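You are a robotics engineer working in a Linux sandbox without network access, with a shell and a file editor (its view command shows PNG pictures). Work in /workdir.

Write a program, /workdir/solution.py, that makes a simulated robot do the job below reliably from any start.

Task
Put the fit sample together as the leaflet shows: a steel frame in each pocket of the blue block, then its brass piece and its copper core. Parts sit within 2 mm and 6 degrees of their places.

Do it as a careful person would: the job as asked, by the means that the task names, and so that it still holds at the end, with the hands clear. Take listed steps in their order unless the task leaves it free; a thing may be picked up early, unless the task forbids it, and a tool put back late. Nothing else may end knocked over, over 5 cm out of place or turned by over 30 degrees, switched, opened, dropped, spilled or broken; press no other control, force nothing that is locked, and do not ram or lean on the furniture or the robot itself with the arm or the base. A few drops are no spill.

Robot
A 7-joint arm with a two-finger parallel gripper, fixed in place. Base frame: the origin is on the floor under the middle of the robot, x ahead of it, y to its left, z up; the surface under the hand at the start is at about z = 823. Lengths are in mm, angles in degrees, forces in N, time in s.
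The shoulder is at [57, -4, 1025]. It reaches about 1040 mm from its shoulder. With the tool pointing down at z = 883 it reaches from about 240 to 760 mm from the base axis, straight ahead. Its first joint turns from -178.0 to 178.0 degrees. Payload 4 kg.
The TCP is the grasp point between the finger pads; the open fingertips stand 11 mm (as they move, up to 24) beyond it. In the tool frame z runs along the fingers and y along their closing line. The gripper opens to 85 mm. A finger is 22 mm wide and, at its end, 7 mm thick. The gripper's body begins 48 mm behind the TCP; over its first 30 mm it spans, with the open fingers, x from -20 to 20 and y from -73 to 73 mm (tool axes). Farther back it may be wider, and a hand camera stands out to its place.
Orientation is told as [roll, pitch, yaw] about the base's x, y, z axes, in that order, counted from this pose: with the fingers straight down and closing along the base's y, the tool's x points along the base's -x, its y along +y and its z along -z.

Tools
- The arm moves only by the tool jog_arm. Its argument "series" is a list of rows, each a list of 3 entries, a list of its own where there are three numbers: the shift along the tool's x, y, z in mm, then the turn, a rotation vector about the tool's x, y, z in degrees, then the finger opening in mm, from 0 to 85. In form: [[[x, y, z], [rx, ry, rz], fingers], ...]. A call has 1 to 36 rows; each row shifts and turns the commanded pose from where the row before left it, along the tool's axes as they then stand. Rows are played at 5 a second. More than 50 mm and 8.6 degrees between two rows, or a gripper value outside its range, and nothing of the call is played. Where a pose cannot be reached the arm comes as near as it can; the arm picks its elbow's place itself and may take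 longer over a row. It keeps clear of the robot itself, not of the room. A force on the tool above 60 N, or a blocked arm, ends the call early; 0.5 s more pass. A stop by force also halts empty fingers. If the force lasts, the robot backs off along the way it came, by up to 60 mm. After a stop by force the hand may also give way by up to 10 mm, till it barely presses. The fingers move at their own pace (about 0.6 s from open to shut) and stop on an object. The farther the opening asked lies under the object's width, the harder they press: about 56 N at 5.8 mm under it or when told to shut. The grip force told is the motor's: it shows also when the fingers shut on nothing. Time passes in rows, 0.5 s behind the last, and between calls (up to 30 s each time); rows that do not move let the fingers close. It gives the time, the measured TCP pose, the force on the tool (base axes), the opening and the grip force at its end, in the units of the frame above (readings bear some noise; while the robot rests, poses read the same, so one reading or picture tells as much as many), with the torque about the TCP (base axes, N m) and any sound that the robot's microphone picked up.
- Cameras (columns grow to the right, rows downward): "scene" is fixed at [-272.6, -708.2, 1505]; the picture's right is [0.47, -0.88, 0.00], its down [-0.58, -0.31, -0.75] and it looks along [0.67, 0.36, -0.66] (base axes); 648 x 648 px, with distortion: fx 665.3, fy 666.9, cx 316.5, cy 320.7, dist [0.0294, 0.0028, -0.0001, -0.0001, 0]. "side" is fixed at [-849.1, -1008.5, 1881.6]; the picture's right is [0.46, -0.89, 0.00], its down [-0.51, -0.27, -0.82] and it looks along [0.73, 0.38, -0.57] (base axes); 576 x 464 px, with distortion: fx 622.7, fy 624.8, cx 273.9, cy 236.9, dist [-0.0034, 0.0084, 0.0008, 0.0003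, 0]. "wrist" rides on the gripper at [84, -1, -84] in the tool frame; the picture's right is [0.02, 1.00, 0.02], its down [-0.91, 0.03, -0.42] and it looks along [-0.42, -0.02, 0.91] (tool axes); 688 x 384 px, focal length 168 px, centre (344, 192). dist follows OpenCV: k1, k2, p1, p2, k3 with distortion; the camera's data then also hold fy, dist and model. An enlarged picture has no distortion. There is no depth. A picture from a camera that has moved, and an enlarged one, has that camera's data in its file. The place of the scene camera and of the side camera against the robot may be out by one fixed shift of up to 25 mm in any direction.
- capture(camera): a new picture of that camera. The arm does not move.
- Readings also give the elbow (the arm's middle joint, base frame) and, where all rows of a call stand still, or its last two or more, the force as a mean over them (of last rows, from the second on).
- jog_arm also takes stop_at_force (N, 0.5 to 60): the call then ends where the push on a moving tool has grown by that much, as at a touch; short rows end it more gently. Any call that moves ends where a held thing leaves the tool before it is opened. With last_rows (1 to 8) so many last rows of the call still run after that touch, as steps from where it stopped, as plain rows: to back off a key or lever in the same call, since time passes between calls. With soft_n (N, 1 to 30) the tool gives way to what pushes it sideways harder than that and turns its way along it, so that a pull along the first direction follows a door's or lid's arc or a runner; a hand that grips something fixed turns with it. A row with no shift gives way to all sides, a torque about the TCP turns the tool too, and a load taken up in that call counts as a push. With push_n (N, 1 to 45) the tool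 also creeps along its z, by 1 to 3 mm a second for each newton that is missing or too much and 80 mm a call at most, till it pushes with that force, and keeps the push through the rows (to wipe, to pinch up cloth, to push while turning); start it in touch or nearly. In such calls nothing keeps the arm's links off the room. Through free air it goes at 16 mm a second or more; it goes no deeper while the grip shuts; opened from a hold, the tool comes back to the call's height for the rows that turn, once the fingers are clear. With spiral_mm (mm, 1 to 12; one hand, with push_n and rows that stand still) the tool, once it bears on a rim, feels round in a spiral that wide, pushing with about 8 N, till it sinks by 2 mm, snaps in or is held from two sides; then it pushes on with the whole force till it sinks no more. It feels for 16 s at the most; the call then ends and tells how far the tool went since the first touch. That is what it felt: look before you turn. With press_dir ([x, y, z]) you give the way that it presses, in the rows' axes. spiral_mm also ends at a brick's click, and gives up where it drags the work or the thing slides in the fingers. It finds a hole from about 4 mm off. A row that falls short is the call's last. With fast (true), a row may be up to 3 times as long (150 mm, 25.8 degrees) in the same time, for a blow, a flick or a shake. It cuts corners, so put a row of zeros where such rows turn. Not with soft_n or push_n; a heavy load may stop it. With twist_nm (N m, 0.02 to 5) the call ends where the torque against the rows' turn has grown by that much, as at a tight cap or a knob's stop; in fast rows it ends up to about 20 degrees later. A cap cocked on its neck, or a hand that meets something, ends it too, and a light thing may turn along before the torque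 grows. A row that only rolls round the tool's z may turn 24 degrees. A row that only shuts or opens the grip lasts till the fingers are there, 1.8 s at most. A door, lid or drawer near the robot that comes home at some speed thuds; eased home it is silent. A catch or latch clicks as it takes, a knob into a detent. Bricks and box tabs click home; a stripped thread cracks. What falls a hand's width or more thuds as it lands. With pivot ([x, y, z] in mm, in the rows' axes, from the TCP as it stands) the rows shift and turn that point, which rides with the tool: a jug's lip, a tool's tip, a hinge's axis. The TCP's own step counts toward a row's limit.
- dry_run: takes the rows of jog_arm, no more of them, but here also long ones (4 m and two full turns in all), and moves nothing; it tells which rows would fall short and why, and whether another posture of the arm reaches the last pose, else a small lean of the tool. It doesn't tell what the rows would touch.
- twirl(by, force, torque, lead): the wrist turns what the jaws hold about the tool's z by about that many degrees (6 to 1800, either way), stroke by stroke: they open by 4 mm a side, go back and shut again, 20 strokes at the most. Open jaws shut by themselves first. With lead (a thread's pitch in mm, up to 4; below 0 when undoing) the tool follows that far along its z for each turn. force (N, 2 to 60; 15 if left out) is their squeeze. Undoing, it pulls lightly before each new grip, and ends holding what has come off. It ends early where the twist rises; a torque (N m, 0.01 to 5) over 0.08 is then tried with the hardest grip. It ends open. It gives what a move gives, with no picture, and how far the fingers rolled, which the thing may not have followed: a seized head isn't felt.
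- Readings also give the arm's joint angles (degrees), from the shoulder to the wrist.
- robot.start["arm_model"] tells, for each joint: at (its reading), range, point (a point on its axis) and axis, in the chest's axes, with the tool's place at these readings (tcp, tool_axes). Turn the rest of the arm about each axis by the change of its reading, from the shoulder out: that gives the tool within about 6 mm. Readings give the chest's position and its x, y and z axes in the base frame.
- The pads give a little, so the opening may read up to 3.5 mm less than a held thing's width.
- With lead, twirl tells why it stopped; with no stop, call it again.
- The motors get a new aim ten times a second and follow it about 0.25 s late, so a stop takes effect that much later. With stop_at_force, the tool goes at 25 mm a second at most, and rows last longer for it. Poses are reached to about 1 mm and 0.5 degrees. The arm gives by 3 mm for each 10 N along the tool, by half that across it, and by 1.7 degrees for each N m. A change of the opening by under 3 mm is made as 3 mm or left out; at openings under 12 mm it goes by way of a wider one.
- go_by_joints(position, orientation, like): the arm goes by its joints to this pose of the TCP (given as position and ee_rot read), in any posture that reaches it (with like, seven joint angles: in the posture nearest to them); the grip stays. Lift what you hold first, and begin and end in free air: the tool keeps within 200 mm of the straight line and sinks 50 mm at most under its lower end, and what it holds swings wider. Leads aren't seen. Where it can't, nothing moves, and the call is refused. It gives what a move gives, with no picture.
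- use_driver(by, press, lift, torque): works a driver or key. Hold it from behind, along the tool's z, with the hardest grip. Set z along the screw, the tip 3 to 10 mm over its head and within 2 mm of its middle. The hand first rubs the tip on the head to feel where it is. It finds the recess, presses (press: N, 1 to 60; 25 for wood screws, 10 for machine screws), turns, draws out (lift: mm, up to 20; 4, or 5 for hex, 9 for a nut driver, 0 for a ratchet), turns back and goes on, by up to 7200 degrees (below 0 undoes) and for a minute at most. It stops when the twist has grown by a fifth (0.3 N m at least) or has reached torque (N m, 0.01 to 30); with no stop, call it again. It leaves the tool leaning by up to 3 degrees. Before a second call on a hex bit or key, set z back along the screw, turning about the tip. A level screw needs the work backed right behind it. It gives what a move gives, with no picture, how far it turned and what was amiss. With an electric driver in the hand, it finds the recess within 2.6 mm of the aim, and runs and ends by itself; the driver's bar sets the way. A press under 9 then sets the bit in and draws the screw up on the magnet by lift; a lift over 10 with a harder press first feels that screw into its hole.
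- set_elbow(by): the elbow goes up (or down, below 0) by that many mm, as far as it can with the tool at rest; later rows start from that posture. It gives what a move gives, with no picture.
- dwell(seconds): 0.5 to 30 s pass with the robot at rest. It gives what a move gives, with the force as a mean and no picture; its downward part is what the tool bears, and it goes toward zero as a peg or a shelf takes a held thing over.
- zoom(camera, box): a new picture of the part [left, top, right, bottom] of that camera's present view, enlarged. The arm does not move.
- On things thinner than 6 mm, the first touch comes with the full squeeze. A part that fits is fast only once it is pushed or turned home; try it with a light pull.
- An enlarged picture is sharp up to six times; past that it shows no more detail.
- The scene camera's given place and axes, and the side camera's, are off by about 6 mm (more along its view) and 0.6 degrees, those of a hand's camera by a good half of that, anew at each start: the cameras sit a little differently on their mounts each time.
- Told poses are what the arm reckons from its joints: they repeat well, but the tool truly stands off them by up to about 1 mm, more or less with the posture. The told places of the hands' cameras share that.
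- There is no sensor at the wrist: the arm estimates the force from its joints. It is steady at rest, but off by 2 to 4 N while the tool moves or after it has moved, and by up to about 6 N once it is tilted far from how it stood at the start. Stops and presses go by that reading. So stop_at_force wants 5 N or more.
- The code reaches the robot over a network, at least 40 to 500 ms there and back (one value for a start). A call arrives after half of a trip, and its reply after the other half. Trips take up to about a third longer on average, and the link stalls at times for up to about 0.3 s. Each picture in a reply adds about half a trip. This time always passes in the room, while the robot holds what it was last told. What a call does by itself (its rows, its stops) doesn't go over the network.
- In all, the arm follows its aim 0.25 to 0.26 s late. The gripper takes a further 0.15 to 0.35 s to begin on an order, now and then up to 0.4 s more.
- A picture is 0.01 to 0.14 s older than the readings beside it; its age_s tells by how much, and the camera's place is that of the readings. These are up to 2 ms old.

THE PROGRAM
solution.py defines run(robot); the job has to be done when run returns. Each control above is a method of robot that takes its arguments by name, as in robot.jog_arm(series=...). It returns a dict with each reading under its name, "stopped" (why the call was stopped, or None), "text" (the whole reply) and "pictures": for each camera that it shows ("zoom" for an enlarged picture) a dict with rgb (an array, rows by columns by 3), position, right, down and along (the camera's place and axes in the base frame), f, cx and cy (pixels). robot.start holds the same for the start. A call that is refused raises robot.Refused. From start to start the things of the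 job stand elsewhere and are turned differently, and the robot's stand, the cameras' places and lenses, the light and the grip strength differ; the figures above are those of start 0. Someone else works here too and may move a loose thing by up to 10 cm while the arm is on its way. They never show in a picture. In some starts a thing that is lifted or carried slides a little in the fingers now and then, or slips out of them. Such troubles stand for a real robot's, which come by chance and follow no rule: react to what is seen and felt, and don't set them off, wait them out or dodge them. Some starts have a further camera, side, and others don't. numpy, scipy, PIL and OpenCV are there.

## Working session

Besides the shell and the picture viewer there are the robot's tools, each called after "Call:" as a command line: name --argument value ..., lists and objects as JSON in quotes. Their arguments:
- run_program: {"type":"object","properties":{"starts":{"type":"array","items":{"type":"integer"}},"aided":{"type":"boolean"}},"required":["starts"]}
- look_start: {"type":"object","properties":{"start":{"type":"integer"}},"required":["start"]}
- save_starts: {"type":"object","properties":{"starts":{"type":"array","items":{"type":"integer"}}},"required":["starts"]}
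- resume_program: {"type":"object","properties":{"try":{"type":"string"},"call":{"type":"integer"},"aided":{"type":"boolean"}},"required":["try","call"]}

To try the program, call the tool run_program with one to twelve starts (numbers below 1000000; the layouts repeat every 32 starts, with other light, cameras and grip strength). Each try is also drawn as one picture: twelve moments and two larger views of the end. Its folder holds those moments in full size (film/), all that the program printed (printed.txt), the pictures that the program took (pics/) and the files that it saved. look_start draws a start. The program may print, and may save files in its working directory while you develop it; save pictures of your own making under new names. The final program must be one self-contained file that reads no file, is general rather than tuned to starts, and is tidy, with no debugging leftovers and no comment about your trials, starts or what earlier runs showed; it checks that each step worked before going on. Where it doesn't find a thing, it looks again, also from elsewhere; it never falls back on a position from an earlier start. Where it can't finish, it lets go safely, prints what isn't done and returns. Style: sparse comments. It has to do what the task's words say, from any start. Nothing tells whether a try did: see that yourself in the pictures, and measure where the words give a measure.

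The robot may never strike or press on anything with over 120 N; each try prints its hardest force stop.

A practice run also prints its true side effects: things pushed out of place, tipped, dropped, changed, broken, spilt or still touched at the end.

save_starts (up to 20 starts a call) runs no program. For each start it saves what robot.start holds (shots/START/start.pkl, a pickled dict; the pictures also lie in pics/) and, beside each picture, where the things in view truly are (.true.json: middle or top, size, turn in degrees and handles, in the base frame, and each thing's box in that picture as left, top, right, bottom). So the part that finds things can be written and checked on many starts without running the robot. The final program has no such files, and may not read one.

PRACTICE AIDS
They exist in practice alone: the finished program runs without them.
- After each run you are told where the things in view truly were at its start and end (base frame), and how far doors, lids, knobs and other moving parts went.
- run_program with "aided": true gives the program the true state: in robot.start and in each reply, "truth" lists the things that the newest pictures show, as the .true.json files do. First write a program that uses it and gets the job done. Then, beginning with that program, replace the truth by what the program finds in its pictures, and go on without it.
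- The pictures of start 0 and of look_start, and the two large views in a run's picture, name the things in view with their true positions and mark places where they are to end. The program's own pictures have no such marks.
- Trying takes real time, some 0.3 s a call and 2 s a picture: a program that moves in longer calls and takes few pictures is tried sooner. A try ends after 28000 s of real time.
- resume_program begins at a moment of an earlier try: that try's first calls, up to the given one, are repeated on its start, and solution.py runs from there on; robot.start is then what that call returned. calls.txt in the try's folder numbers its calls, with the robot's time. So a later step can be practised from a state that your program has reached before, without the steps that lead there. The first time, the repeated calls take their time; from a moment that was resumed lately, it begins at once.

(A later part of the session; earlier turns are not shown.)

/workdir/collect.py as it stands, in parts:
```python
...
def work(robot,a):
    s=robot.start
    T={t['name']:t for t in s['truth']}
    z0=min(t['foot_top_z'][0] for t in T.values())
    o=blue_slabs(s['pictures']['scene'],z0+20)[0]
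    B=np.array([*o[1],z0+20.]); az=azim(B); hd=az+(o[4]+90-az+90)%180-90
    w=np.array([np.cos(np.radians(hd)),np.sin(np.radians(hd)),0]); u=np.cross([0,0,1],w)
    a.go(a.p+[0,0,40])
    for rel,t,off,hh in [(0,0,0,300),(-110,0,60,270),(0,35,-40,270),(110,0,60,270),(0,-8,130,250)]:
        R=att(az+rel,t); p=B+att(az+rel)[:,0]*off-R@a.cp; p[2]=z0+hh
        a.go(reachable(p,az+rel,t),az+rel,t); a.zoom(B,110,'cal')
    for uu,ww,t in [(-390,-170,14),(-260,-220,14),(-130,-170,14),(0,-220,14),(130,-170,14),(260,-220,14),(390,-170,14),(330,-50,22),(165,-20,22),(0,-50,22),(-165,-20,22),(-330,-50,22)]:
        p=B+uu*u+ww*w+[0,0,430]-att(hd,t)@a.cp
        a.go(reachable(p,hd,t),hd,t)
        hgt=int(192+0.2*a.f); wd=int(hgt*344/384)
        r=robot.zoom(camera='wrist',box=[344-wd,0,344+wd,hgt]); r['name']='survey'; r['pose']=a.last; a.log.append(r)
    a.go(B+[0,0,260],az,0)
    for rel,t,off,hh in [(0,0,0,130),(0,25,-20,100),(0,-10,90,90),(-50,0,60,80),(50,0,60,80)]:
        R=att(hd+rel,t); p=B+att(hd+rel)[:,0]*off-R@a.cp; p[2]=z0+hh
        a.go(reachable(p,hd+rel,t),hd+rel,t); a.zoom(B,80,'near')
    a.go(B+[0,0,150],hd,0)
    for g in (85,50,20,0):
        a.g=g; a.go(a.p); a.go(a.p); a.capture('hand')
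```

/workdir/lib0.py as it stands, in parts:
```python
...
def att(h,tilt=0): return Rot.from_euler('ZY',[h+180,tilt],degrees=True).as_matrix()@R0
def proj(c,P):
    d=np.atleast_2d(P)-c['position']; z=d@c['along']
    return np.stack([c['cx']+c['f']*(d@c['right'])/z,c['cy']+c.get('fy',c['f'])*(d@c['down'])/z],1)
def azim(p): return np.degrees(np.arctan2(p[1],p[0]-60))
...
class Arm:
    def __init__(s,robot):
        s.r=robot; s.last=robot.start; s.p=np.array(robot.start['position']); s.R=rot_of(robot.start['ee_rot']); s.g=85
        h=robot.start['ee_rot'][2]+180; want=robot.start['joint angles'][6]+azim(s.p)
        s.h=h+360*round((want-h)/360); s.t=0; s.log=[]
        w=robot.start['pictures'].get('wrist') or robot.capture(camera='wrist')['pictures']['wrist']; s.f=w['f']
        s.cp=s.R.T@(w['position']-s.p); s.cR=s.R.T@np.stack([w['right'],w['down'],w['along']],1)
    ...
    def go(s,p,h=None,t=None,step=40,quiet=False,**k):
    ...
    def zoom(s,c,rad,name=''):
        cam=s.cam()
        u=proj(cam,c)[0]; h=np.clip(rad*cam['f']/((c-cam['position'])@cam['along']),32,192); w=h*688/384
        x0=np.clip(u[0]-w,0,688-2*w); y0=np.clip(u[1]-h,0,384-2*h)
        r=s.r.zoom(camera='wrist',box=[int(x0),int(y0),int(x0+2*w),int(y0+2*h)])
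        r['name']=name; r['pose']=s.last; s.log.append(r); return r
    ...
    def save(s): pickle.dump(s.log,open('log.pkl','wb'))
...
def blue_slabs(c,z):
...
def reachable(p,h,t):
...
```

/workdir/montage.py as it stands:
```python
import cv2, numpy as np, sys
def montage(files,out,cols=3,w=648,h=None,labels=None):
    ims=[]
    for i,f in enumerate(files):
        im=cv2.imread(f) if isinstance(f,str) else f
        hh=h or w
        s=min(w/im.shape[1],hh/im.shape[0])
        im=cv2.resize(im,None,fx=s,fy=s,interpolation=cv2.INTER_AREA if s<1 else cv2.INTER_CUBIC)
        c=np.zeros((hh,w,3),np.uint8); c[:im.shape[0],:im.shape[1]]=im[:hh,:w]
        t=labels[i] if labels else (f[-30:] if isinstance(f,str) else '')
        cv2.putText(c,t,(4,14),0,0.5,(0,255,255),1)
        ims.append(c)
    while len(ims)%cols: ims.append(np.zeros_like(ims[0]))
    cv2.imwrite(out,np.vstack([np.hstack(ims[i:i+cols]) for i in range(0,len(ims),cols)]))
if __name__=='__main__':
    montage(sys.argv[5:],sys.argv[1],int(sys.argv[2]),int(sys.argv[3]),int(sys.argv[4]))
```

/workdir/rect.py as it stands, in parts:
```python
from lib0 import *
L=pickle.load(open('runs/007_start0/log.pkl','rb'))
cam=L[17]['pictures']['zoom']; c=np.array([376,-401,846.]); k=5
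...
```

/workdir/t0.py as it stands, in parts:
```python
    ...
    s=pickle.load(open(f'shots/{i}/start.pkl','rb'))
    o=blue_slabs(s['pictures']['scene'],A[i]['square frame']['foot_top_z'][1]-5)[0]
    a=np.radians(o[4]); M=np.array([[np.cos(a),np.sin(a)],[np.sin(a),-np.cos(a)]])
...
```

View /workdir/my/a.png

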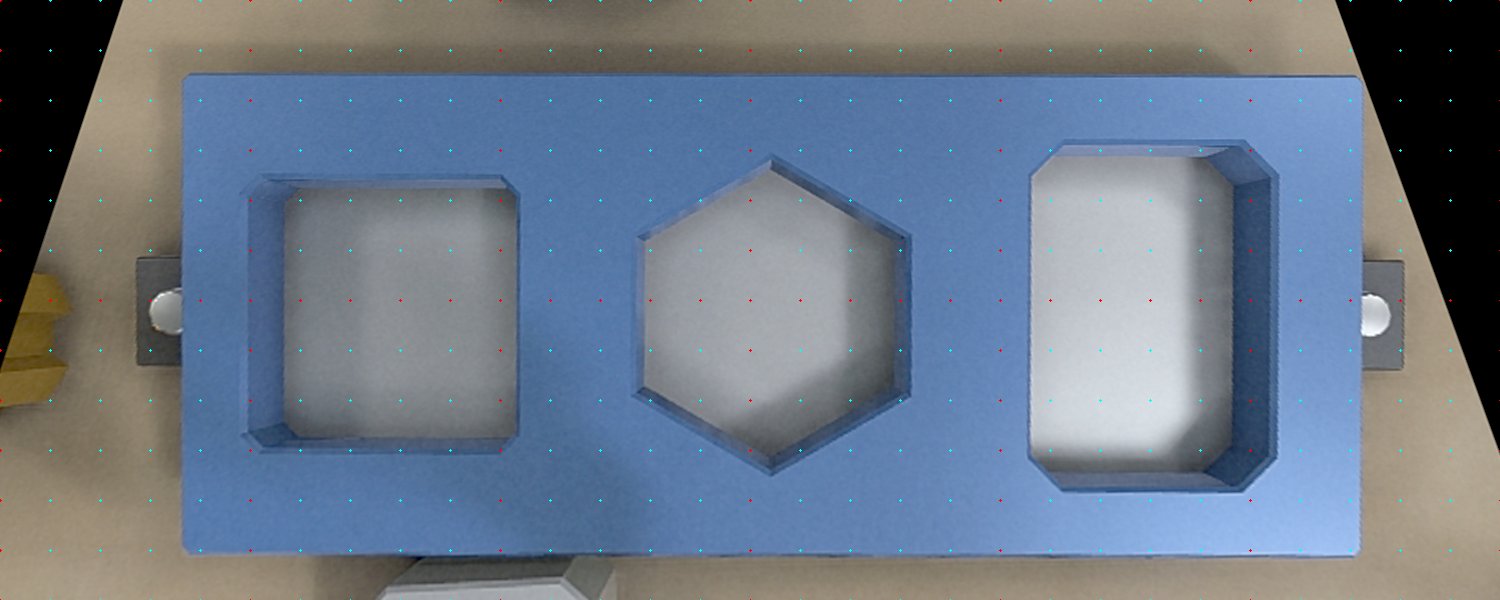

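```bash
cd /workdir; mkdir -p src; cat > src/a_geom.py <<'E'
"""Assembles the fit sample: three steel frames, then their brass pieces, then their copper cores."""
import itertools
from dataclasses import dataclass, replace

import cv2
import numpy as np
from scipy import ndimage, signal
from scipy.spatial.transform import Rotation

UP = np.array([0.0, 0.0, 1.0])
TOOL_DOWN = np.diag([-1.0, 1.0, -1.0])


class Trouble(Exception):
    """A step did not work."""


# ---------------------------------------------------------------- geometry

def turn(vector):
    return Rotation.from_rotvec(np.array(vector, float), degrees=True).as_matrix()


def turn_of(R):
    return Rotation.from_matrix(R).as_rotvec(degrees=True)


def spin(angle):
    return turn(UP * angle)


def bearing(v):
    return np.degrees(np.arctan2(v[1], v[0]))


def wrap(angle, period=360):
    return (angle + period / 2) % period - period / 2


def unit(v):
    return v / np.maximum(np.linalg.norm(v, axis=-1, keepdims=True), 1e-9)


def repeated(points, times):
    return np.vstack([np.array(points, float) @ spin(360 * i / times)[:2, :2].T for i in range(times)])


def oblong(width, length, cut=0.0):
    x, y = width / 2, length / 2
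    return repeated([(x, y - cut), (x - cut, y), (cut - x, y), (-x, y - cut)] if cut else [(x, y), (-x, y)], 2)


def hexagon(flats, corner):
    return repeated([spin(corner)[:2, 0] * flats / np.sqrt(3)], 6)


def grown(ring, by):
    """The polygon with each side moved to its right: outward for an anticlockwise one."""
    side = unit(np.roll(ring, -1, 0) - ring)
    after = np.stack([side[:, 1], -side[:, 0]], 1)
    before = np.roll(after, 1, 0)
    return ring + by * (before + after) / (1 + (before * after).sum(1, keepdims=True))


def along_lines(starts, ends, step):
    """Evenly spaced points on line segments, with the segments' directions."""
    counts = np.maximum(1, np.round(np.linalg.norm(ends - starts, axis=1) / step)).astype(int)
    line = np.repeat(np.arange(len(counts)), counts)
    share = np.concatenate([(np.arange(n) + 0.5) / n for n in counts])[:, None]
    return starts[line] + share * (ends - starts)[line], unit(ends - starts)[line]


class Shape:
    """A chamfered prism along z with through holes, centred on the origin."""
    CELL = 0.25

    def __init__(self, outline, holes, height, symmetry=1, chamfer=0.0, mouth=0.0, step=1.5):
        self.outline, self.height, self.symmetry, self.chamfer = outline, height, symmetry, max(chamfer, mouth)
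        self.rings = [(outline, chamfer)] + [(hole[::-1], mouth) for hole in holes]
        self.radius = np.linalg.norm(outline, axis=1).max()
        self.half = np.append(np.abs(outline).max(0), height / 2)
        self.fine = self._edges([(1, 0), (0, 1)], step)
        self.coarse = self._edges([(0.4, 0.4)], step * 1.5)
        self.field = self._field()

    def _edges(self, bevel, step):
        starts, ends = [], []
        for ring, chamfer in self.rings:
            for end, (inward, lower) in itertools.product((1, -1), bevel):
                loop = np.insert(grown(ring, -inward * chamfer), 2, end * (self.height / 2 - lower * chamfer), 1)
                starts.append(loop)
                ends.append(np.roll(loop, -1, 0))
            starts.append(np.insert(ring, 2, chamfer - self.height / 2, 1))
            ends.append(np.insert(ring, 2, self.height / 2 - chamfer, 1))
        return along_lines(np.vstack(starts), np.vstack(ends), step)

    def _field(self):
        x, y = np.meshgrid(*[np.arange(-h - 2, h + 2 + self.CELL, self.CELL) for h in self.half[:2]], indexing="ij")
        distance, inside = np.full(x.shape, np.inf), np.zeros(x.shape, bool)
        for ring, _ in self.rings:
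            for a, b in zip(ring, np.roll(ring, -1, 0)):
                dx, dy, d = x - a[0], y - a[1], b - a
                t = np.clip((dx * d[0] + dy * d[1]) / (d @ d), 0, 1)
                distance = np.minimum(distance, np.hypot(dx - t * d[0], dy - t * d[1]))
                inside ^= ((a[1] > y) != (b[1] > y)) & ((dx * d[1] - dy * d[0]) * d[1] < 0)
        return np.where(inside, -distance, distance)

    def distance(self, points):
        """Signed distance of points from the surface, below zero inside."""
        bound = self.half[:2] + 2
        near = np.clip(points[..., :2], -bound, bound)
        across = ndimage.map_coordinates(self.field, np.moveaxis((near + bound) / self.CELL, -1, 0), order=1,
                                         mode="nearest")
        across = across + np.linalg.norm(points[..., :2] - near, axis=-1)
        beyond = np.abs(points[..., 2]) - self.height / 2
        return np.maximum(np.maximum(across, beyond), (across + beyond + self.chamfer) * 0.707)

    def hides(self, points, eye):
        ray = eye - points
        ray[np.abs(ray) < 1e-6] = 1e-6
        a, b = (self.half - points) / ray, (-self.half - points) / ray
        enter, leave = np.maximum(np.minimum(a, b).max(1), 0), np.minimum(np.maximum(a, b).min(1), 1)
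        hidden = leave > enter
        t = enter[hidden, None] + (leave - enter)[hidden, None] * np.linspace(0.1, 0.99, 20) ** 1.6
        hidden[hidden] = (self.distance(points[hidden, None] + t[..., None] * ray[hidden, None]) < -0.06).any(1)
        return hidden


@dataclass(frozen=True, eq=False)
class Body:
    shape: Shape
    p: np.ndarray
    R: np.ndarray
    scale: np.ndarray

    def world(self, points):
        return (points * self.scale) @ self.R.T + self.p

    def local(self, points):
        return (points - self.p) @ self.R / self.scale

    def moved(self, shift, rotation=(0, 0, 0)):
        return replace(self, p=self.p + shift, R=turn(rotation) @ self.R)

    def carried(self, start, end):
        """Where the body is once a tool that holds it has gone from one pose to another."""
        R = end[1] @ start[1].T
        return replace(self, p=end[0] + R @ (self.p - start[0]), R=R @ self.R)

    def corners(self):
        return self.world(np.vstack([np.insert(self.shape.outline, 2, z * self.shape.half[2], 1) for z in (-1, 1)]))

    @property
    def top(self):
        return self.corners()[:, 2].max()

    @property
    def foot(self):
        return self.corners()[:, 2].min()

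    @property
    def lean(self):
        return np.degrees(np.arccos(min(1.0, abs(self.R[2, 2]))))


E
cat > src/b_model.py <<'E'
# ---------------------------------------------------------------- the sample, at nominal size

SQUARE, HEXAGON, OBLONG = oblong(52, 52, 3), hexagon(52, 30), oblong(46, 66, 6)
CROSS = repeated([(19, -11), (19, 11), (11, 11)], 4)
SPLINED = repeated([(15, -4.5), (20, -4.5), (20, 4.5), (15, 4.5)], 6)
WAISTED = repeated([(17, -25), (13, 0), (17, 25)], 2)
SQUARE_CORE, HEXAGON_CORE, OBLONG_CORE = repeated([(12, 0)], 4), hexagon(17, 0), oblong(16, 28, 2)
NESTS = [(-78, SQUARE, CROSS, SQUARE_CORE, 4), (0, HEXAGON, SPLINED, HEXAGON_CORE, 6),
         (76, OBLONG, WAISTED, OBLONG_CORE, 2)]
NAMES = [("square frame", "hexagon frame", "oblong frame"), ("cross piece", "splined piece", "waisted piece"),
         ("square core", "hexagon core", "oblong core")]
HEIGHTS = (26, 38, 50)
PLAY = 0.3
BASE = 8
BLOCK = Shape(oblong(236, 96), [grown(n[1], PLAY) + (n[0], 0) for n in NESTS], 14, 1, 0.5, 1.2, step=3)
SHAPES = {NAMES[level][i]: Shape(n[1 + level], [grown(n[2 + level], PLAY)] if level < 2 else [], HEIGHTS[level],
                                 n[4], 0.8, 1.0)
          for level in range(3) for i, n in enumerate(NESTS)}
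BOX = Shape(oblong(20, 20), [], 20)


def tip_reach(opening):
    """How far the fingertips stand beyond the TCP."""
    return np.interp(opening, [0, 20, 35, 50, 65, 75, 85], [24.3, 24, 23, 21, 17.8, 14.8, 11])


def box(pose, x, y, z):
    bounds = np.array([x, y, z], float)
    return Body(BOX, pose[0] + pose[1] @ bounds.mean(1), pose[1], np.abs(bounds[:, 1] - bounds[:, 0]) / 20)


def finger_boxes(pose, opening, margin=1.0):
    tip, y = tip_reach(opening), opening / 2
    return [b for s in (-1, 1) for b in (
        box(pose, (-11 - margin, 11 + margin), (s * (y + 0.3), s * (y + 9 + margin)), (tip - 38, tip + margin)),
        box(pose, (-9, 9), (s * (y + 4), s * (y + 16)), (tip - 40, tip - 8)),
        box(pose, (-20, 20), (s * min(y + 1, 10), s * (y + 32)), (-60, tip - 40)))]


E
cat > src/c_fit.py <<'E'
# ---------------------------------------------------------------- pictures and model fitting

class View:
    """A picture with its camera. A mount is the camera's error: a shift and a turn in its own axes."""

    def __init__(self, picture, mount=np.zeros(6), fingers=()):
        self.rgb = np.ascontiguousarray(picture["rgb"], np.uint8)
        self.tone = np.log(cv2.GaussianBlur(self.rgb.astype(np.float32), (0, 0), 0.7) + 25)
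        self.told = np.array(picture["position"]), np.stack([picture[k] for k in ("right", "down", "along")], 1)
        self.f, self.centre = picture["f"], np.array([picture["cx"], picture["cy"]]) - 0.5
        self.size = np.array(self.rgb.shape[1::-1])
        self.mount, self.fingers = mount, list(fingers)

    def camera(self, mount=None):
        mount = self.mount if mount is None else mount
        return self.told[0] + self.told[1] @ mount[:3], self.told[1] @ turn(mount[3:])

    def project(self, points, mount=None):
        eye, axes = self.camera(mount)
        q = (points - eye) @ axes
        return self.centre + self.f * q[..., :2] / np.maximum(q[..., 2:], 1)

    def rays(self, pixels):
        return np.insert((pixels - self.centre) / self.f, 2, 1, -1) @ self.camera()[1].T

    def on_plane(self, pixels, z):
        eye, rays = self.camera()[0], self.rays(pixels)
        return eye + rays * (z - eye[2]) / np.minimum(rays[..., 2:], -1e-3)

    def shows(self, pixels, border=2):
        return ((pixels >= border) & (pixels < self.size - 1 - border)).all(-1)

    def density(self, point):
        """Pixels to a millimetre at that point."""
        eye, axes = self.camera()
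        return self.f / max((point - eye) @ axes[:, 2], 30)

    def visible(self, body, edges, others=()):
        """The edge points of a body that are in sight: in its own frame, in the picture, and their normals there."""
        points, directions = edges
        eye = self.camera()[0]
        world = body.world(points)
        pixels = self.project(world)
        run = self.project(body.world(points + directions)) - pixels
        keep = self.shows(pixels) & (np.linalg.norm(run, axis=1) > 0.25 * self.density(body.p))
        for other in (body, *others, *self.fingers):
            keep[keep] = ~other.shape.hides(other.local(world[keep]), other.local(eye))
        return points[keep], pixels[keep], unit(run[keep])[:, ::-1] * (1, -1)

    def crossings(self, pixels, normals, reach):
        """Offsets and strengths (0 to 1) of the picture's edges along each normal."""
        steps = np.arange(-reach - 2, reach + 3)
        line = (pixels[:, None] + steps[:, None] * normals[:, None]).astype(np.float32)
        side = (normals[:, None, ::-1] * (1, -1)).astype(np.float32)
        lanes = [cv2.remap(self.tone, line + t * side, None, cv2.INTER_LINEAR, borderMode=cv2.BORDER_REPLICATE)
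                 for t in (-3, -1, 1, 3)]
        profile = sum(lanes) / 4
        slope = np.linalg.norm(profile[:, 2:] - profile[:, :-2], axis=2) / 2
        skew = np.linalg.norm(lanes[3] + lanes[2] - lanes[1] - lanes[0], axis=2)[:, 2:-2] / 8
        a, b, c = slope[:, :-2], slope[:, 1:-1], slope[:, 2:]
        peak = (b > a) & (b >= c)
        offsets = steps[2:-2] + peak * (c - a) / np.maximum(2 * (2 * b - a - c), 1e-9)
        strength = np.maximum(b - 1.5 * skew, 0) ** 2
        return offsets, peak * strength / (strength + 0.025 ** 2)

    def pull(self, body, edges, spread, others=()):
        """For each visible edge point, the picture's edge that draws it and how strongly."""
        points, pixels, normals = self.visible(body, edges, others)
        if not len(points):
            return points, pixels, normals, np.zeros(0)
        sigma = np.clip(spread * self.density(body.p), 0.8, 18)
        offsets, strengths = self.crossings(pixels, normals, int(2.5 * sigma) + 1)
        weights = strengths * np.exp(-0.5 * (offsets / sigma) ** 2)
        total = weights.sum(1)
        shift = (weights * offsets).sum(1) / (total + 1e-9)
        return points, pixels + shift[:, None] * normals, normals, np.minimum(total, 1)


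def edges_for(body, view, spread):
    return body.shape.fine if spread < 0.5 and view.density(body.p) > 2.5 else body.shape.coarse


def fit(scene, sigmas, spreads, start=None):
    """Finds the parameters x for which scene(x), a list of (view, mount, body, occluders), matches the pictures."""
    sigmas = np.array(sigmas, float)
    x = np.zeros(len(sigmas)) if start is None else np.array(start, float)
    free = np.flatnonzero(sigmas)
    for spread in spreads:
        pulls = [view.pull(body, edges_for(body, view, spread), spread, others) for view, body, others in scene(x)]

        def misses(values):
            return np.concatenate([((view.project(body.world(points)) - goals) * normals).sum(1) * np.sqrt(weights)
                                   for (view, body, _), (points, goals, normals, weights) in zip(scene(values), pulls)])

        miss = misses(x) / 3
        slopes = np.stack([(misses(x + 1e-3 * np.eye(len(x))[i]) / 3 - miss) / 1e-3 for i in free], 1)
        prior = 1 / sigmas[free] ** 2
        x[free] -= np.linalg.solve(slopes.T @ slopes + np.diag(prior), slopes.T @ miss + prior * x[free])
    return x


def support(views, body, others=(), spread=0.5):
    """The share of a body's visible edges that the pictures bear out."""
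    weights = np.concatenate([view.pull(body, body.shape.coarse, spread, others)[3] for view in views])
    return weights.sum() / (len(weights) + 5)


E
cat > dev.py <<'E'
import glob,pickle,time,sys,os
for _f in sorted(glob.glob('/workdir/src/[a-y]_*.py')): exec(compile(open(_f).read(),_f,'exec'))
from montage import montage
np.set_printoptions(precision=2,suppress=True,linewidth=200)
TRUTH=pickle.load(open('/workdir/my/truth.pkl','rb'))
def pose_of_(r): return np.array(r['position']),Rotation.from_euler('xyz',r['ee_rot'],degrees=True).as_matrix()@TOOL_DOWN
def load(run,mount):
    out=[]
    for r in pickle.load(open(f'/workdir/runs/{run}/log.pkl','rb')):
        if r['name']=='start': continue
        v=View(list(r['pictures'].values())[0],mount,finger_boxes(pose_of_(r['pose']),r['pose']['grip_width'])); v.name=r['name']; v.pose=pose_of_(r['pose']); v.reading=r['pose']; out.append(v)
    return out
def draw(v,bodies,others=(),k=2,crop=None,fine=True,gamma=0.7):
    im=cv2.resize((255*(v.rgb[...,::-1]/255.)**gamma).astype('u1'),None,fx=k,fy=k,interpolation=cv2.INTER_CUBIC)
    for b,col in zip(bodies,itertools.cycle([(0,0,255),(0,255,0),(255,0,255),(255,255,0)])):
        _,px,_=v.visible(b,b.shape.fine if fine else b.shape.coarse,[o for o in (*bodies,*others) if o is not b])
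        for q in px: cv2.circle(im,tuple((((q+.5)*k-.5)*16).astype(int)),12,col,-1,cv2.LINE_AA,4)
    if crop:
        c=(v.project(bodies[0].p)*k).astype(int); r=int(crop*v.density(bodies[0].p)*k)
        im=cv2.getRectSubPix(im,(2*r,2*r),(float(c[0]),float(c[1])))
    return im
E
cat > t1.py <<'E'
from dev import *
import lib0
for st in (0,1,2,3,4,12):
    mount=np.zeros(6); V=load(f'007_start{st}',mount); T=TRUTH[st]
    z0=T['square frame']['foot_top_z'][0]; k0=T['square core']['size'][2]/50; s0=T['oblong frame']['size'][1]/66
    L=pickle.load(open(f'runs/007_start{st}/log.pkl','rb'))
    o=lib0.blue_slabs(L[0]['pictures']['zoom'],z0+22*k0)[0]
    b0=Body(BLOCK,np.array([*o[1],z0+15*k0]),spin(o[4]+180),np.array([s0,s0,k0]))
    for names in (['cal'],['near'],['cal','near']):
        W=[v for v in V if v.name in names]
        def scene(x):
            mount[:]=x[6:]
            b=replace(b0.moved(x[:3],UP*x[3]),scale=b0.scale+[x[4],x[4],x[5]])
            return [(v,b,()) for v in W]
        t=time.time(); x=fit(scene,[20,20,20,5,.1,.1,5,5,5,.5,.5,.5],[5,5,4,3,3,2,2,1.2,1.2,.7,.7,.4,.4,.25,.25,.2,.2]); b=scene(x)[0][1]
        print(st,names,b.p,'yaw %.2f s %.4f (%.3f) k %.3f (%.3f) top %.1f'%(bearing(b.R[:,0]),b.scale[0],s0,b.scale[2],k0,(b.top-z0)/k0),mount,'%.2f %.1fs'%(support(W,b),time.time()-t))
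    if st==0: montage([draw(v,[b]) for v in (W[1],W[5],W[7],W[8])],'my/a.png',2,1000,560)
E
python3 t1.py
```

```text
0 ['cal'] [ 371.95 -403.52  841.54] yaw -139.21 s 0.9748 (1.000) k 1.135 (1.120) top 23.6 [ 0.48 -3.44  1.09 -0.12 -0.14  0.02] 0.69 0.3s
0 ['near'] [ 372.07 -403.19  842.83] yaw -139.30 s 0.9727 (1.000) k 1.108 (1.120) top 24.6 [ 0.7  -2.49  0.13 -0.04 -0.17  0.06] 0.78 0.4s
0 ['cal', 'near'] [ 372.17 -403.32  842.3 ] yaw -139.29 s 0.9721 (1.000) k 1.114 (1.120) top 24.2 [ 0.8  -2.98  0.7  -0.07 -0.2   0.06] 0.73 0.7s
1 ['cal'] [ 343.45 -408.3   726.98] yaw -132.48 s 0.9698 (0.985) k 0.921 (0.960) top 22.3 [ 1.17  1.72 -3.44 -0.09 -0.07 -0.33] 0.66 0.3s
1 ['near'] [ 344.25 -408.54  727.79] yaw -132.45 s 0.9663 (0.985) k 0.937 (0.960) top 23.3 [ 2.6   3.   -4.04  0.15 -0.36 -0.45] 0.67 0.3s
1 ['cal', 'near'] [ 343.56 -408.26  727.74] yaw -132.56 s 0.9687 (0.985) k 0.928 (0.960) top 23.2 [ 2.22  3.75 -3.9   0.18 -0.26 -0.31] 0.65 0.7s
2 ['cal'] [ 390.78 -288.68  632.5 ] yaw -126.18 s 0.8659 (0.894) k 0.871 (0.840) top 26.9 [ 0.79 -1.95 -3.64  0.07 -0.09  0.06] 0.76 0.3s
2 ['near'] [ 390.64 -287.87  630.3 ] yaw -126.17 s 0.8721 (0.894) k 0.839 (0.840) top 24.0 [ 0.16 -1.68 -4.39  0.16 -0.04  0.12] 0.79 0.4s
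2 ['cal', 'near'] [ 390.69 -288.31  630.3 ] yaw -126.15 s 0.8728 (0.894) k 0.854 (0.840) top 24.1 [ 0.35 -2.4  -4.68  0.03 -0.03  0.07] 0.73 0.7s
3 ['cal'] [ 431.77 -400.42  649.43] yaw -134.94 s 0.8986 (0.924) k 0.871 (0.860) top 23.9 [ 1.16 -4.69  2.42 -0.02  0.15 -0.28] 0.74 0.3s
3 ['near'] [ 431.4  -400.18  649.02] yaw -134.94 s 0.8990 (0.924) k 0.850 (0.860) top 23.2 [ 1.61 -3.65  3.02  0.18  0.11 -0.28] 0.77 0.3s
3 ['cal', 'near'] [ 431.79 -400.35  649.12] yaw -134.93 s 0.8994 (0.924) k 0.860 (0.860) top 23.4 [ 1.72 -4.38  2.53  0.04  0.06 -0.32] 0.75 0.7s
4 ['cal'] [ 371.89 -546.47  671.5 ] yaw -136.69 s 0.9544 (0.970) k 0.893 (0.880) top 24.7 [ 1.22 -1.65  3.65 -0.06 -0.02 -0.04] 0.75 0.3s
4 ['near'] [ 372.05 -546.42  671.7 ] yaw -136.62 s 0.9512 (0.970) k 0.872 (0.880) top 24.8 [ 2.17 -1.3   3.98  0.07 -0.18 -0.22] 0.79 0.4s
4 ['cal', 'near'] [ 371.92 -546.48  671.6 ] yaw -136.71 s 0.9540 (0.970) k 0.868 (0.880) top 24.6 [ 2.15 -1.64  3.69 -0.05 -0.16 -0.1 ] 0.77 0.7s
12 ['cal'] [ 388.13 -389.66  926.32] yaw -136.76 s 1.0181 (1.045) k 1.242 (1.220) top 25.4 [-1.08  1.01  4.23 -0.06  0.06 -0.24] 0.69 0.3s
12 ['near'] [ 388.22 -389.61  924.26] yaw -136.58 s 1.0201 (1.045) k 1.243 (1.220) top 23.7 [-1.25 -0.32  5.06 -0.18  0.11 -0.42] 0.73 0.4s
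12 ['cal', 'near'] [ 388.2  -389.69  924.29] yaw -136.70 s 1.0225 (1.045) k 1.238 (1.220) top 23.7 [-1.57 -0.49  4.62 -0.23  0.16 -0.28] 0.70 0.7s
```

View /workdir/my/a.png

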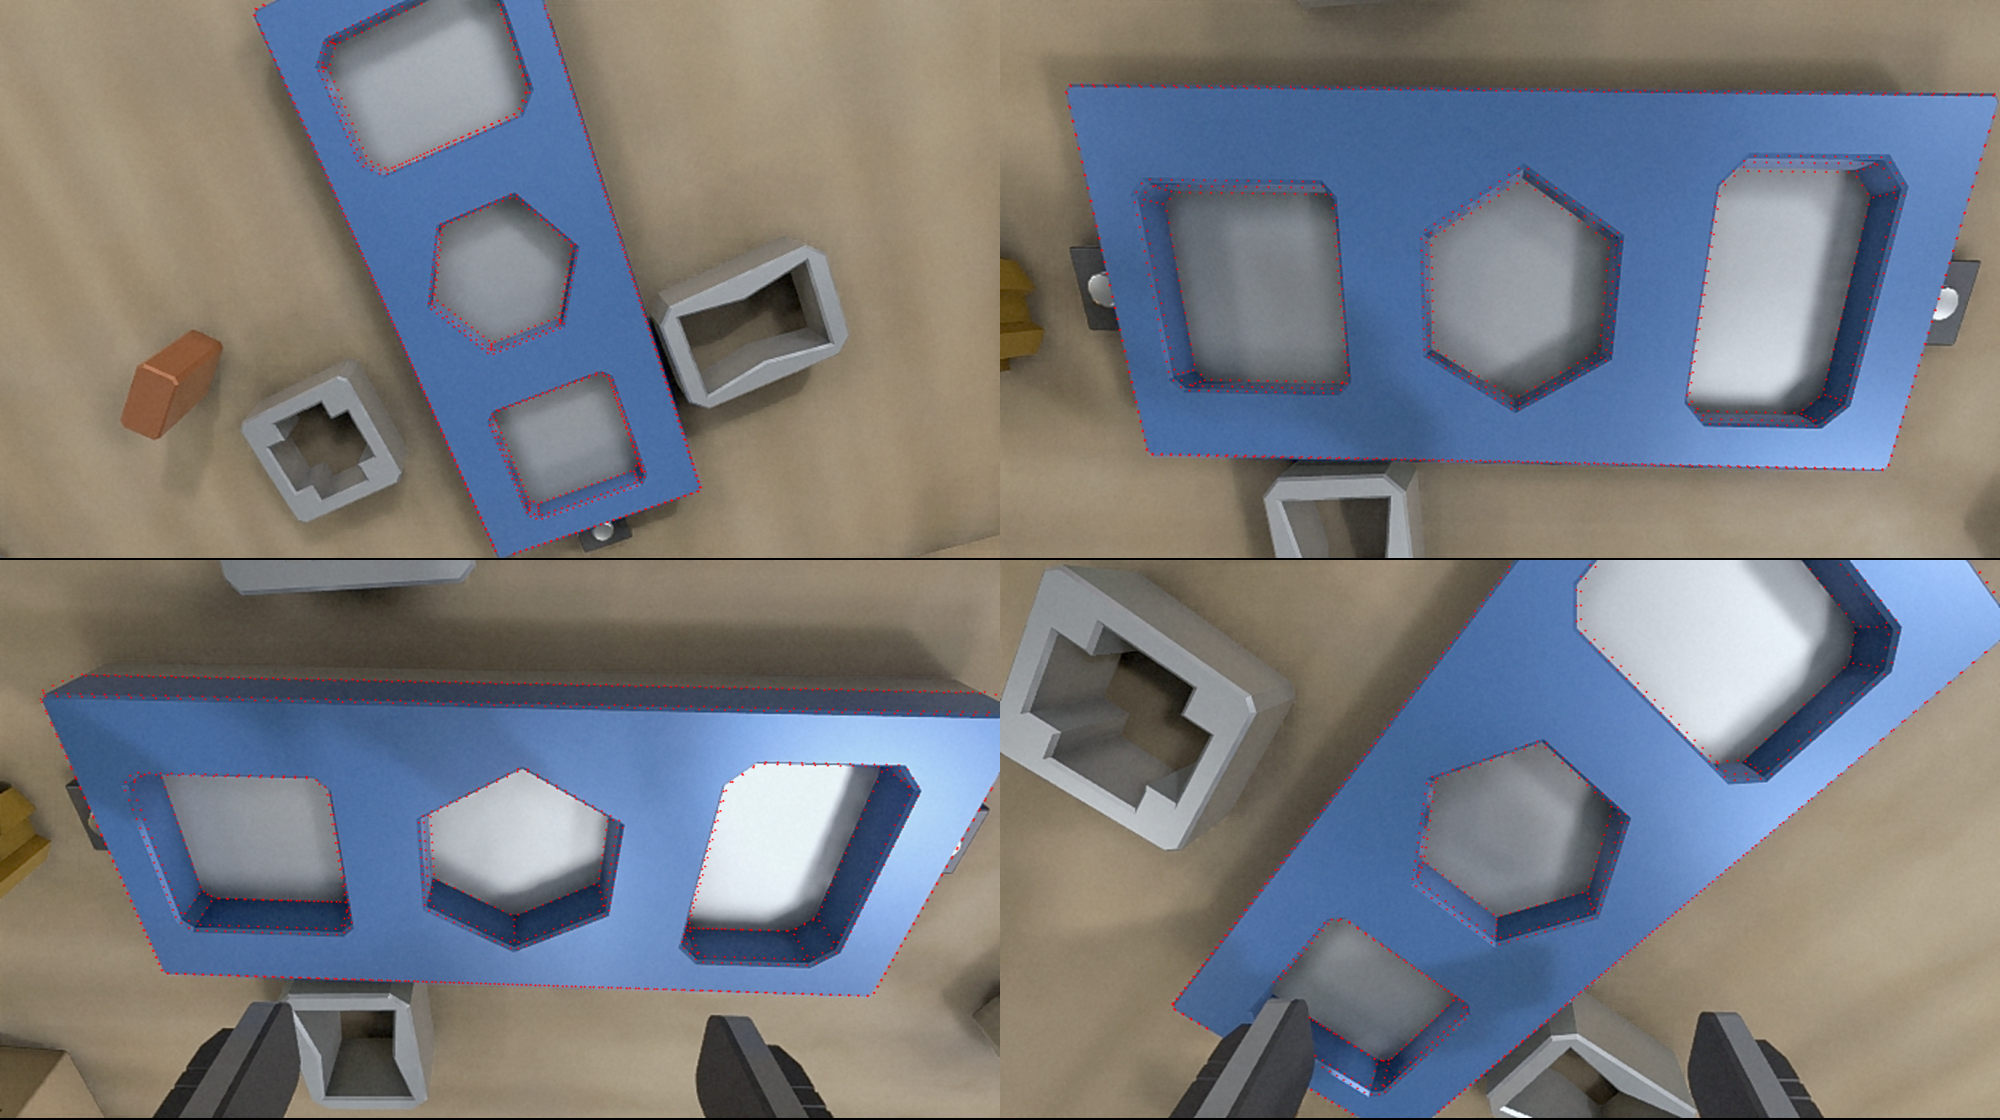

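```bash
cd /workdir; cat lib0.py > solution.py; cat >> solution.py <<'E'
def run(robot):
    a=Arm(robot)
    try: work(robot,a)
    finally: a.save()
def work(robot,a):
    T={t['name']:t for t in robot.start['truth']}
    z0=T['square core']['foot_top_z'][0]
    o=blue_slabs(robot.start['pictures']['scene'],z0+20)[0]
    B=np.array([*o[1],z0+20.])
    a.go(B+[0,0,250],azim(B))
    T['block']=dict(centre=B,foot_top_z=[z0,z0+25])
    for n in ['block','square frame','hexagon frame','oblong frame','cross piece','splined piece','waisted piece','hexagon core','oblong core','square core']:
        for rel,off,hh in [(0,0,0),(0,90,0),(110,70,0),(0,0,60),(-110,70,0)]:
            t=T[n]; c=np.array(t['centre'],float); c[2]=t['foot_top_z'][1]
            az=azim(c)
            R=att(az+rel)
            p=c-R@(a.cp-[off,0,0]); p[2]=z0+75+hh+(40 if n=='block' else 0)
            a.go(reachable(p,az+rel,0),az+rel)
            r=a.zoom(c-[0,0,10],90 if n=='block' else 42,n)
            T.update({t['name']:t for t in r['truth']})
        a.go(a.p,az)
E
```

```text
(no output)
```

Call:
run_program --starts '[15]' --aided true

```text
start 15: the program ran to its end; ended at 210 s after 111 calls; force stops 0; side effects: none; picture: runs/008_start15/film.png
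truly, at the start (base frame, mm): square frame middle [347.0, -7.0, 693.0], turned -101.0 degrees; cross piece middle [686.0, -313.0, 698.0], turned -9.0 degrees; square core middle [533.0, -283.0, 704.0], turned 95.0 degrees; hexagon frame middle [694.0, -120.0, 693.0], turned 136.0 degrees; splined piece middle [419.0, -266.0, 698.0], turned -139.0 degrees; hexagon core middle [619.0, -344.0, 704.0], turned 146.0 degrees; oblong frame middle [359.0, -454.0, 693.0], turned -168.0 degrees; waisted piece middle [417.0, 64.0, 698.0], turned -174.0 degrees; oblong core middle [703.0, 158.0, 704.0], turned 26.0 degrees
truly, at the end (base frame, mm): square frame middle [347.0, -7.0, 693.0], turned -101.0 degrees; cross piece middle [686.0, -313.0, 698.0], turned -9.0 degrees; square core middle [533.0, -283.0, 704.0], turned 95.0 degrees; hexagon frame middle [694.0, -120.0, 693.0], turned 136.0 degrees; splined piece middle [419.0, -266.0, 698.0], turned -139.0 degrees; hexagon core middle [619.0, -344.0, 704.0], turned 146.0 degrees; oblong frame middle [359.0, -454.0, 693.0], turned -168.0 degrees; waisted piece middle [417.0, 64.0, 698.0], turned -174.0 degrees; oblong core middle [703.0, 158.0, 704.0], turned 26.0 degrees; leaflet middle [893.0, -104.0, 796.0], turned -102.0 degrees; wire carton middle [796.0, -616.0, 700.0], turned -73.0 degrees
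```

```bash
cd /workdir; cat > geo.py <<'E'
from dev import *
import lib0
from scipy.spatial import cKDTree
class Lite(Shape):
    def _field(self): return None
def geofit(make,g0,W,b0,mount,free_scale=False):
    g=np.array(g0,float); P=len(g); nv=len(W)
    x=np.zeros(6+6*nv); sig=np.r_[np.full(P,2.),3,3,3,3,1e-5,1e-5,np.tile([.4,.4,.4,.1,.1,.1],nv)]
    m0=mount.copy()
    for sp in [1.5,1,.7,.5,.4,.3,.3,.2,.2,.15,.15,.1,.1,.1,.1,.1,.1]:
        sh=make(Shape,g); base=sh.fine[0]; J=np.stack([(make(Lite,g+1e-6*np.eye(P)[i]).fine[0]-base)/1e-6 for i in range(P)],2); tr=cKDTree(base)
        def body(x): return replace(b0.moved(x[:3],UP*x[3]),shape=sh)
        for i,v in enumerate(W): v.mount=m0+x[6+6*i:12+6*i]
        pulls=[v.pull(body(x),sh.fine,sp) for v in W]; idx=[tr.query(p[0])[1] for p in pulls]
        def miss(z): 
            dg,xx=z[:P],z[P:]; b=body(xx)
            return np.concatenate([((v.project(b.world(p[0]+J[ix]@dg),m0+xx[6+6*i:12+6*i])-p[1])*p[2]).sum(1)*np.sqrt(p[3]) for i,(v,p,ix) in enumerate(zip(W,pulls,idx))])/3
        z=np.r_[np.zeros(P),x]; r=miss(z); A=np.stack([(miss(z+1e-3*e)-r)/1e-3 for e in np.eye(len(z))],1)
        d=-np.linalg.solve(A.T@A+np.diag(sig**-2),A.T@r+np.r_[g-g0,x]/sig**2)*(1.5 if sp<.3 else 1); g+=d[:P]; x+=d[P:]
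    return g,body(x),np.mean(np.concatenate([p[3] for p in pulls]))
cross=lambda a,b:repeated([(a,-b),(a,b),(b,b)],4)
spl=lambda a,b,c,d:repeated([(a,-c),(b,-d),(b,d),(a,c)],6)
wai=lambda a,b,c:repeated([(a,-c),(b,0),(a,c)],2)
dia=lambda a:repeated([(a,0)],4)
e=1.3e-3
M={'block':(lambda S,g:S(oblong(g[0],g[1]),[oblong(g[2],g[2],g[3])+(g[4],0),hexagon(g[5],30)+(g[6],0),oblong(g[7],g[8],g[9])+(g[10],0)],g[11],1,g[12],g[13],step=3),[230,94,52.6,3,-76,52.6,0,46.6,66.6,6,74,14,.6,1.1]),
'square frame':(lambda S,g:S(oblong(g[3],g[3],g[4]),[cross(*g[5:])],g[0],4,g[1],g[2]),[26,.8,1,52,3,19.3,11.3]),
'hexagon frame':(lambda S,g:S(hexagon(g[3],30),[spl(*g[4:])],g[0],4,g[1],g[2]),[26,.8,1,52,15.1,20.3,4.8,4.8]),
'oblong frame':(lambda S,g:S(oblong(*g[3:6]),[wai(*g[6:])],g[0],4,g[1],g[2]),[26,.8,1,46,66,6,17.3,13.3,25.3]),
'cross piece':(lambda S,g:S(cross(*g[3:5]),[dia(g[5])],g[0],4,g[1],g[2]),[38,.8,1,19,11,12.4]),
'splined piece':(lambda S,g:S(spl(*g[3:7]),[hexagon(g[7],0)],g[0],4,g[1],g[2]),[38,.8,1,15,20,4.5,4.5,17.6]),
'waisted piece':(lambda S,g:S(wai(*g[3:6]),[oblong(*g[6:])],g[0],4,g[1],g[2]),[38,.8,1,17,13,25,16.6,28.6,2]),
'square core':(lambda S,g:S(dia(g[2]),[],g[0],4,g[1]),[50,.8,12]),
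'hexagon core':(lambda S,g:S(hexagon(g[2],0),[],g[0],4,g[1]),[50,.8,17]),
'oblong core':(lambda S,g:S(oblong(*g[2:]),[],g[0],4,g[1]),[50,.8,16,28,2])}
def scales(T):
    lo=[0,0];hi=[9,9]
    for n,sh in SHAPES.items():
        for j in range(3):
            lo[j//2]=max(lo[j//2],(T[n]['size'][j]-.5)/2/sh.half[j]); hi[j//2]=min(hi[j//2],(T[n]['size'][j]+.5)/2/sh.half[j])
    return np.array(lo),np.array(hi)
if __name__=='__main__':
  print([tuple((1000*(scales(TRUTH[i])[1]-scales(TRUTH[i])[0])).astype(int).tolist()) for i in range(32)])
  for run,st in (('005_start1',1),('008_start15',15),('007_start0',0),('007_start4',4),('007_start2',2)):
    mount=np.zeros(6); V=load(run,mount); T=TRUTH[st]
    z0=T['square frame']['foot_top_z'][0]; s0,k0=np.mean(scales(T),0)
    L=[r for r in pickle.load(open(f'runs/{run}/log.pkl','rb')) if r['name']!='start']
    W=[v for v in V if v.name in ('block','near','cal')]
    o=lib0.blue_slabs(L[V.index(W[3 if W[0].name=='block' else 0])]['pictures']['zoom'],z0+22*k0)[0]
    b0=Body(M['block'][0](Shape,M['block'][1]),np.array([*o[1],z0+17*k0]),spin(o[4]+180),np.array([s0,s0,k0]))
    def scene(x):
        mount[:]=x[6:]
        b=replace(b0.moved(x[:3],UP*x[3]),scale=b0.scale+[x[4],x[4],x[5]])
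        return [(v,b,()) for v in W]
    x=fit(scene,[20,20,20,5,.1,.1,5,5,5,.5,.5,.5],[5,5,4,3,3,2,2,1.2,1.2,.7,.7,.4,.4,.25,.25,.2,.2]); b=scene(x)[0][1]
    print(run,'s %.4f %.4f k %.3f %.3f'%(s0,b.scale[0],k0,b.scale[2]),mount)
    g,bb,w=geofit(M['block'][0],np.array(M['block'][1])+e,[v for v in W if v.name!='cal'],replace(b,scale=np.array([s0,s0,k0])),mount); print('block',g,round(w,2),round((bb.top-z0)/k0,1))
    ims=[]
    for n in SHAPES:
        I=[i for i,v in enumerate(V) if v.name==n]
        if not I: continue
        tt=[[t for t in L[i]['truth'] if t['name']==n] for i in I]; ref=tt[0 if st==1 else -1][0]
        I=[i for i,t in zip(I,tt) if t and t[0]['centre']==ref['centre']]
        b0=Body(SHAPES[n],np.array(ref['centre']),spin(ref['yaw']),np.array([s0,s0,k0]))
        g,b,w=geofit(M[n][0],np.array(M[n][1])+e,[V[i] for i in I],b0,mount); print(n,len(I),g,round(w,2),b.p-b0.p,round(b.foot-z0,1))
        ims+=[draw(V[i],[b],crop=b.shape.radius+12) for i in I[1:2]]
    if st==15: montage(ims,'my/a.png',3,560,560)
E
python3 geo.py
```

```text
[(14, 8), (0, 10), (2, 20), (7, 10), (2, 8), (4, 10), (0, 12), (1, 3), (1, 4), (4, 13), (2, 20), (2, 10), (3, 12), (14, 20), (14, 20), (3, 2), (14, 6), (4, 6), (2, 10), (1, 20), (5, 20), (4, 20), (4, 8), (2, 20), (2, 20), (0, 11), (3, 7), (2, 13), (0, 13), (4, 9), (0, 13), (3, 13)]
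005_start1 s 0.9907 0.9922 k 0.955 1.015 [ 1.69  1.07  0.37  0.12 -0.18 -0.36]
block [230.03  94.06  52.74   3.32 -75.61  52.7    0.13  46.65  67.04   6.33  73.82  12.74  -0.03   0.02] 0.75 17.9
square frame 5 [25.96  0.99  1.05 51.88  3.08 19.09 11.13] 0.78 [-0.74 -0.36 -4.84] -4.2
hexagon frame 1 [24.13  0.01  0.01 50.66 15.07 20.79  4.27  5.83] 0.64 [-0.41 -0.09 -1.44] 0.0
oblong frame 5 [25.87  0.96  1.01 45.99 65.89  6.03 17.16 13.15 25.12] 0.77 [ 0.06  0.09 -5.22] -4.6
cross piece 5 [35.99 -0.01 -0.01 18.92 10.99 12.23] 0.79 [-0.6   0.01 -4.57] -3.8
splined piece 5 [37.59  0.    1.09 14.8  19.85  3.2   4.58 17.21] 0.5 [-0.63 -0.19 -4.01] -4.0
waisted piece 5 [37.9   0.95  1.04 16.94 12.98 24.95 16.29 28.27  2.09] 0.73 [-0.71  0.32 -4.54] -4.6
square core 5 [47.82 -0.02 11.93] 0.82 [ 0.08 -0.3  -4.76] -3.6
hexagon core 5 [47.96 -0.   16.87] 0.82 [-0.16 -0.18 -4.79] -3.7
oblong core 5 [49.71  0.93 15.92 27.89  2.02] 0.76 [ 0.    0.17 -4.79] -4.5
008_start15 s 0.9440 0.9466 k 0.909 0.959 [-1.97  1.48  0.64 -0.19  0.09  0.08]
block [230.65  94.18  52.8    3.32 -76.06  52.86   0.14  46.74  66.86   6.29  74.21  13.05  -0.03   0.02] 0.8 18.5
square frame 5 [26.    0.99  1.03 52.23  3.07 19.31 11.28] 0.82 [ 0.28 -0.   -4.21] -4.0
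hexagon frame 5 [26.16  1.02  1.04 52.35 15.44 20.35  4.76  4.77] 0.83 [-0.11 -0.21 -4.46] -4.3
oblong frame 5 [25.99  0.99  1.02 46.21 66.25  6.04 17.33 13.28 25.32] 0.84 [-0.39 -0.57 -4.47] -4.3
cross piece 5 [37.54  0.95  0.04 19.13 11.08 12.37] 0.76 [ 0.13  0.19 -4.34] -4.4
splined piece 5 [38.08  0.99  1.06 15.28 20.07  4.54  4.54 17.49] 0.79 [ 0.31  0.26 -3.9 ] -4.2
waisted piece 5 [38.27  0.98  1.05 17.1  13.08 25.17 16.56 28.64  2.16] 0.83 [ 0.12  0.54 -4.1 ] -4.5
square core 5 [48.14 -0.01 12.08] 0.88 [ 0.18  0.09 -4.71] -3.6
hexagon core 5 [47.99 -0.01 17.01] 0.88 [ 0.29 -0.82 -3.97] -2.8
oblong core 5 [48.04 -0.01 16.07 28.14  2.  ] 0.85 [ 0.32 -0.15 -4.84] -3.7
007_start0 s 1.0005 0.9966 k 1.114 1.188 [ 0.9  -3.18  0.76 -0.09 -0.21  0.07]
block [228.76  93.27  52.43   3.22 -75.82  52.47  -0.01  46.39  66.43   6.18  73.83  14.88   0.25   0.94] 0.8 24.2
007_start4 s 0.9758 0.9788 k 0.886 0.919 [ 2.16 -1.9   3.46 -0.09 -0.16 -0.12]
block [230.13  94.05  52.49   3.24 -75.98  52.57  -0.04  46.58  66.67   6.2   73.94  12.86  -0.02   0.01] 0.86 24.2
007_start2 s 0.8929 0.8934 k 0.840 0.916 [ 0.28 -2.67 -4.78  0.   -0.03  0.14]
block [230.95  94.27  52.83   3.24 -76.2   52.9    0.12  46.86  66.96   6.33  74.33  13.09  -0.03   0.02] 0.82 22.8
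```

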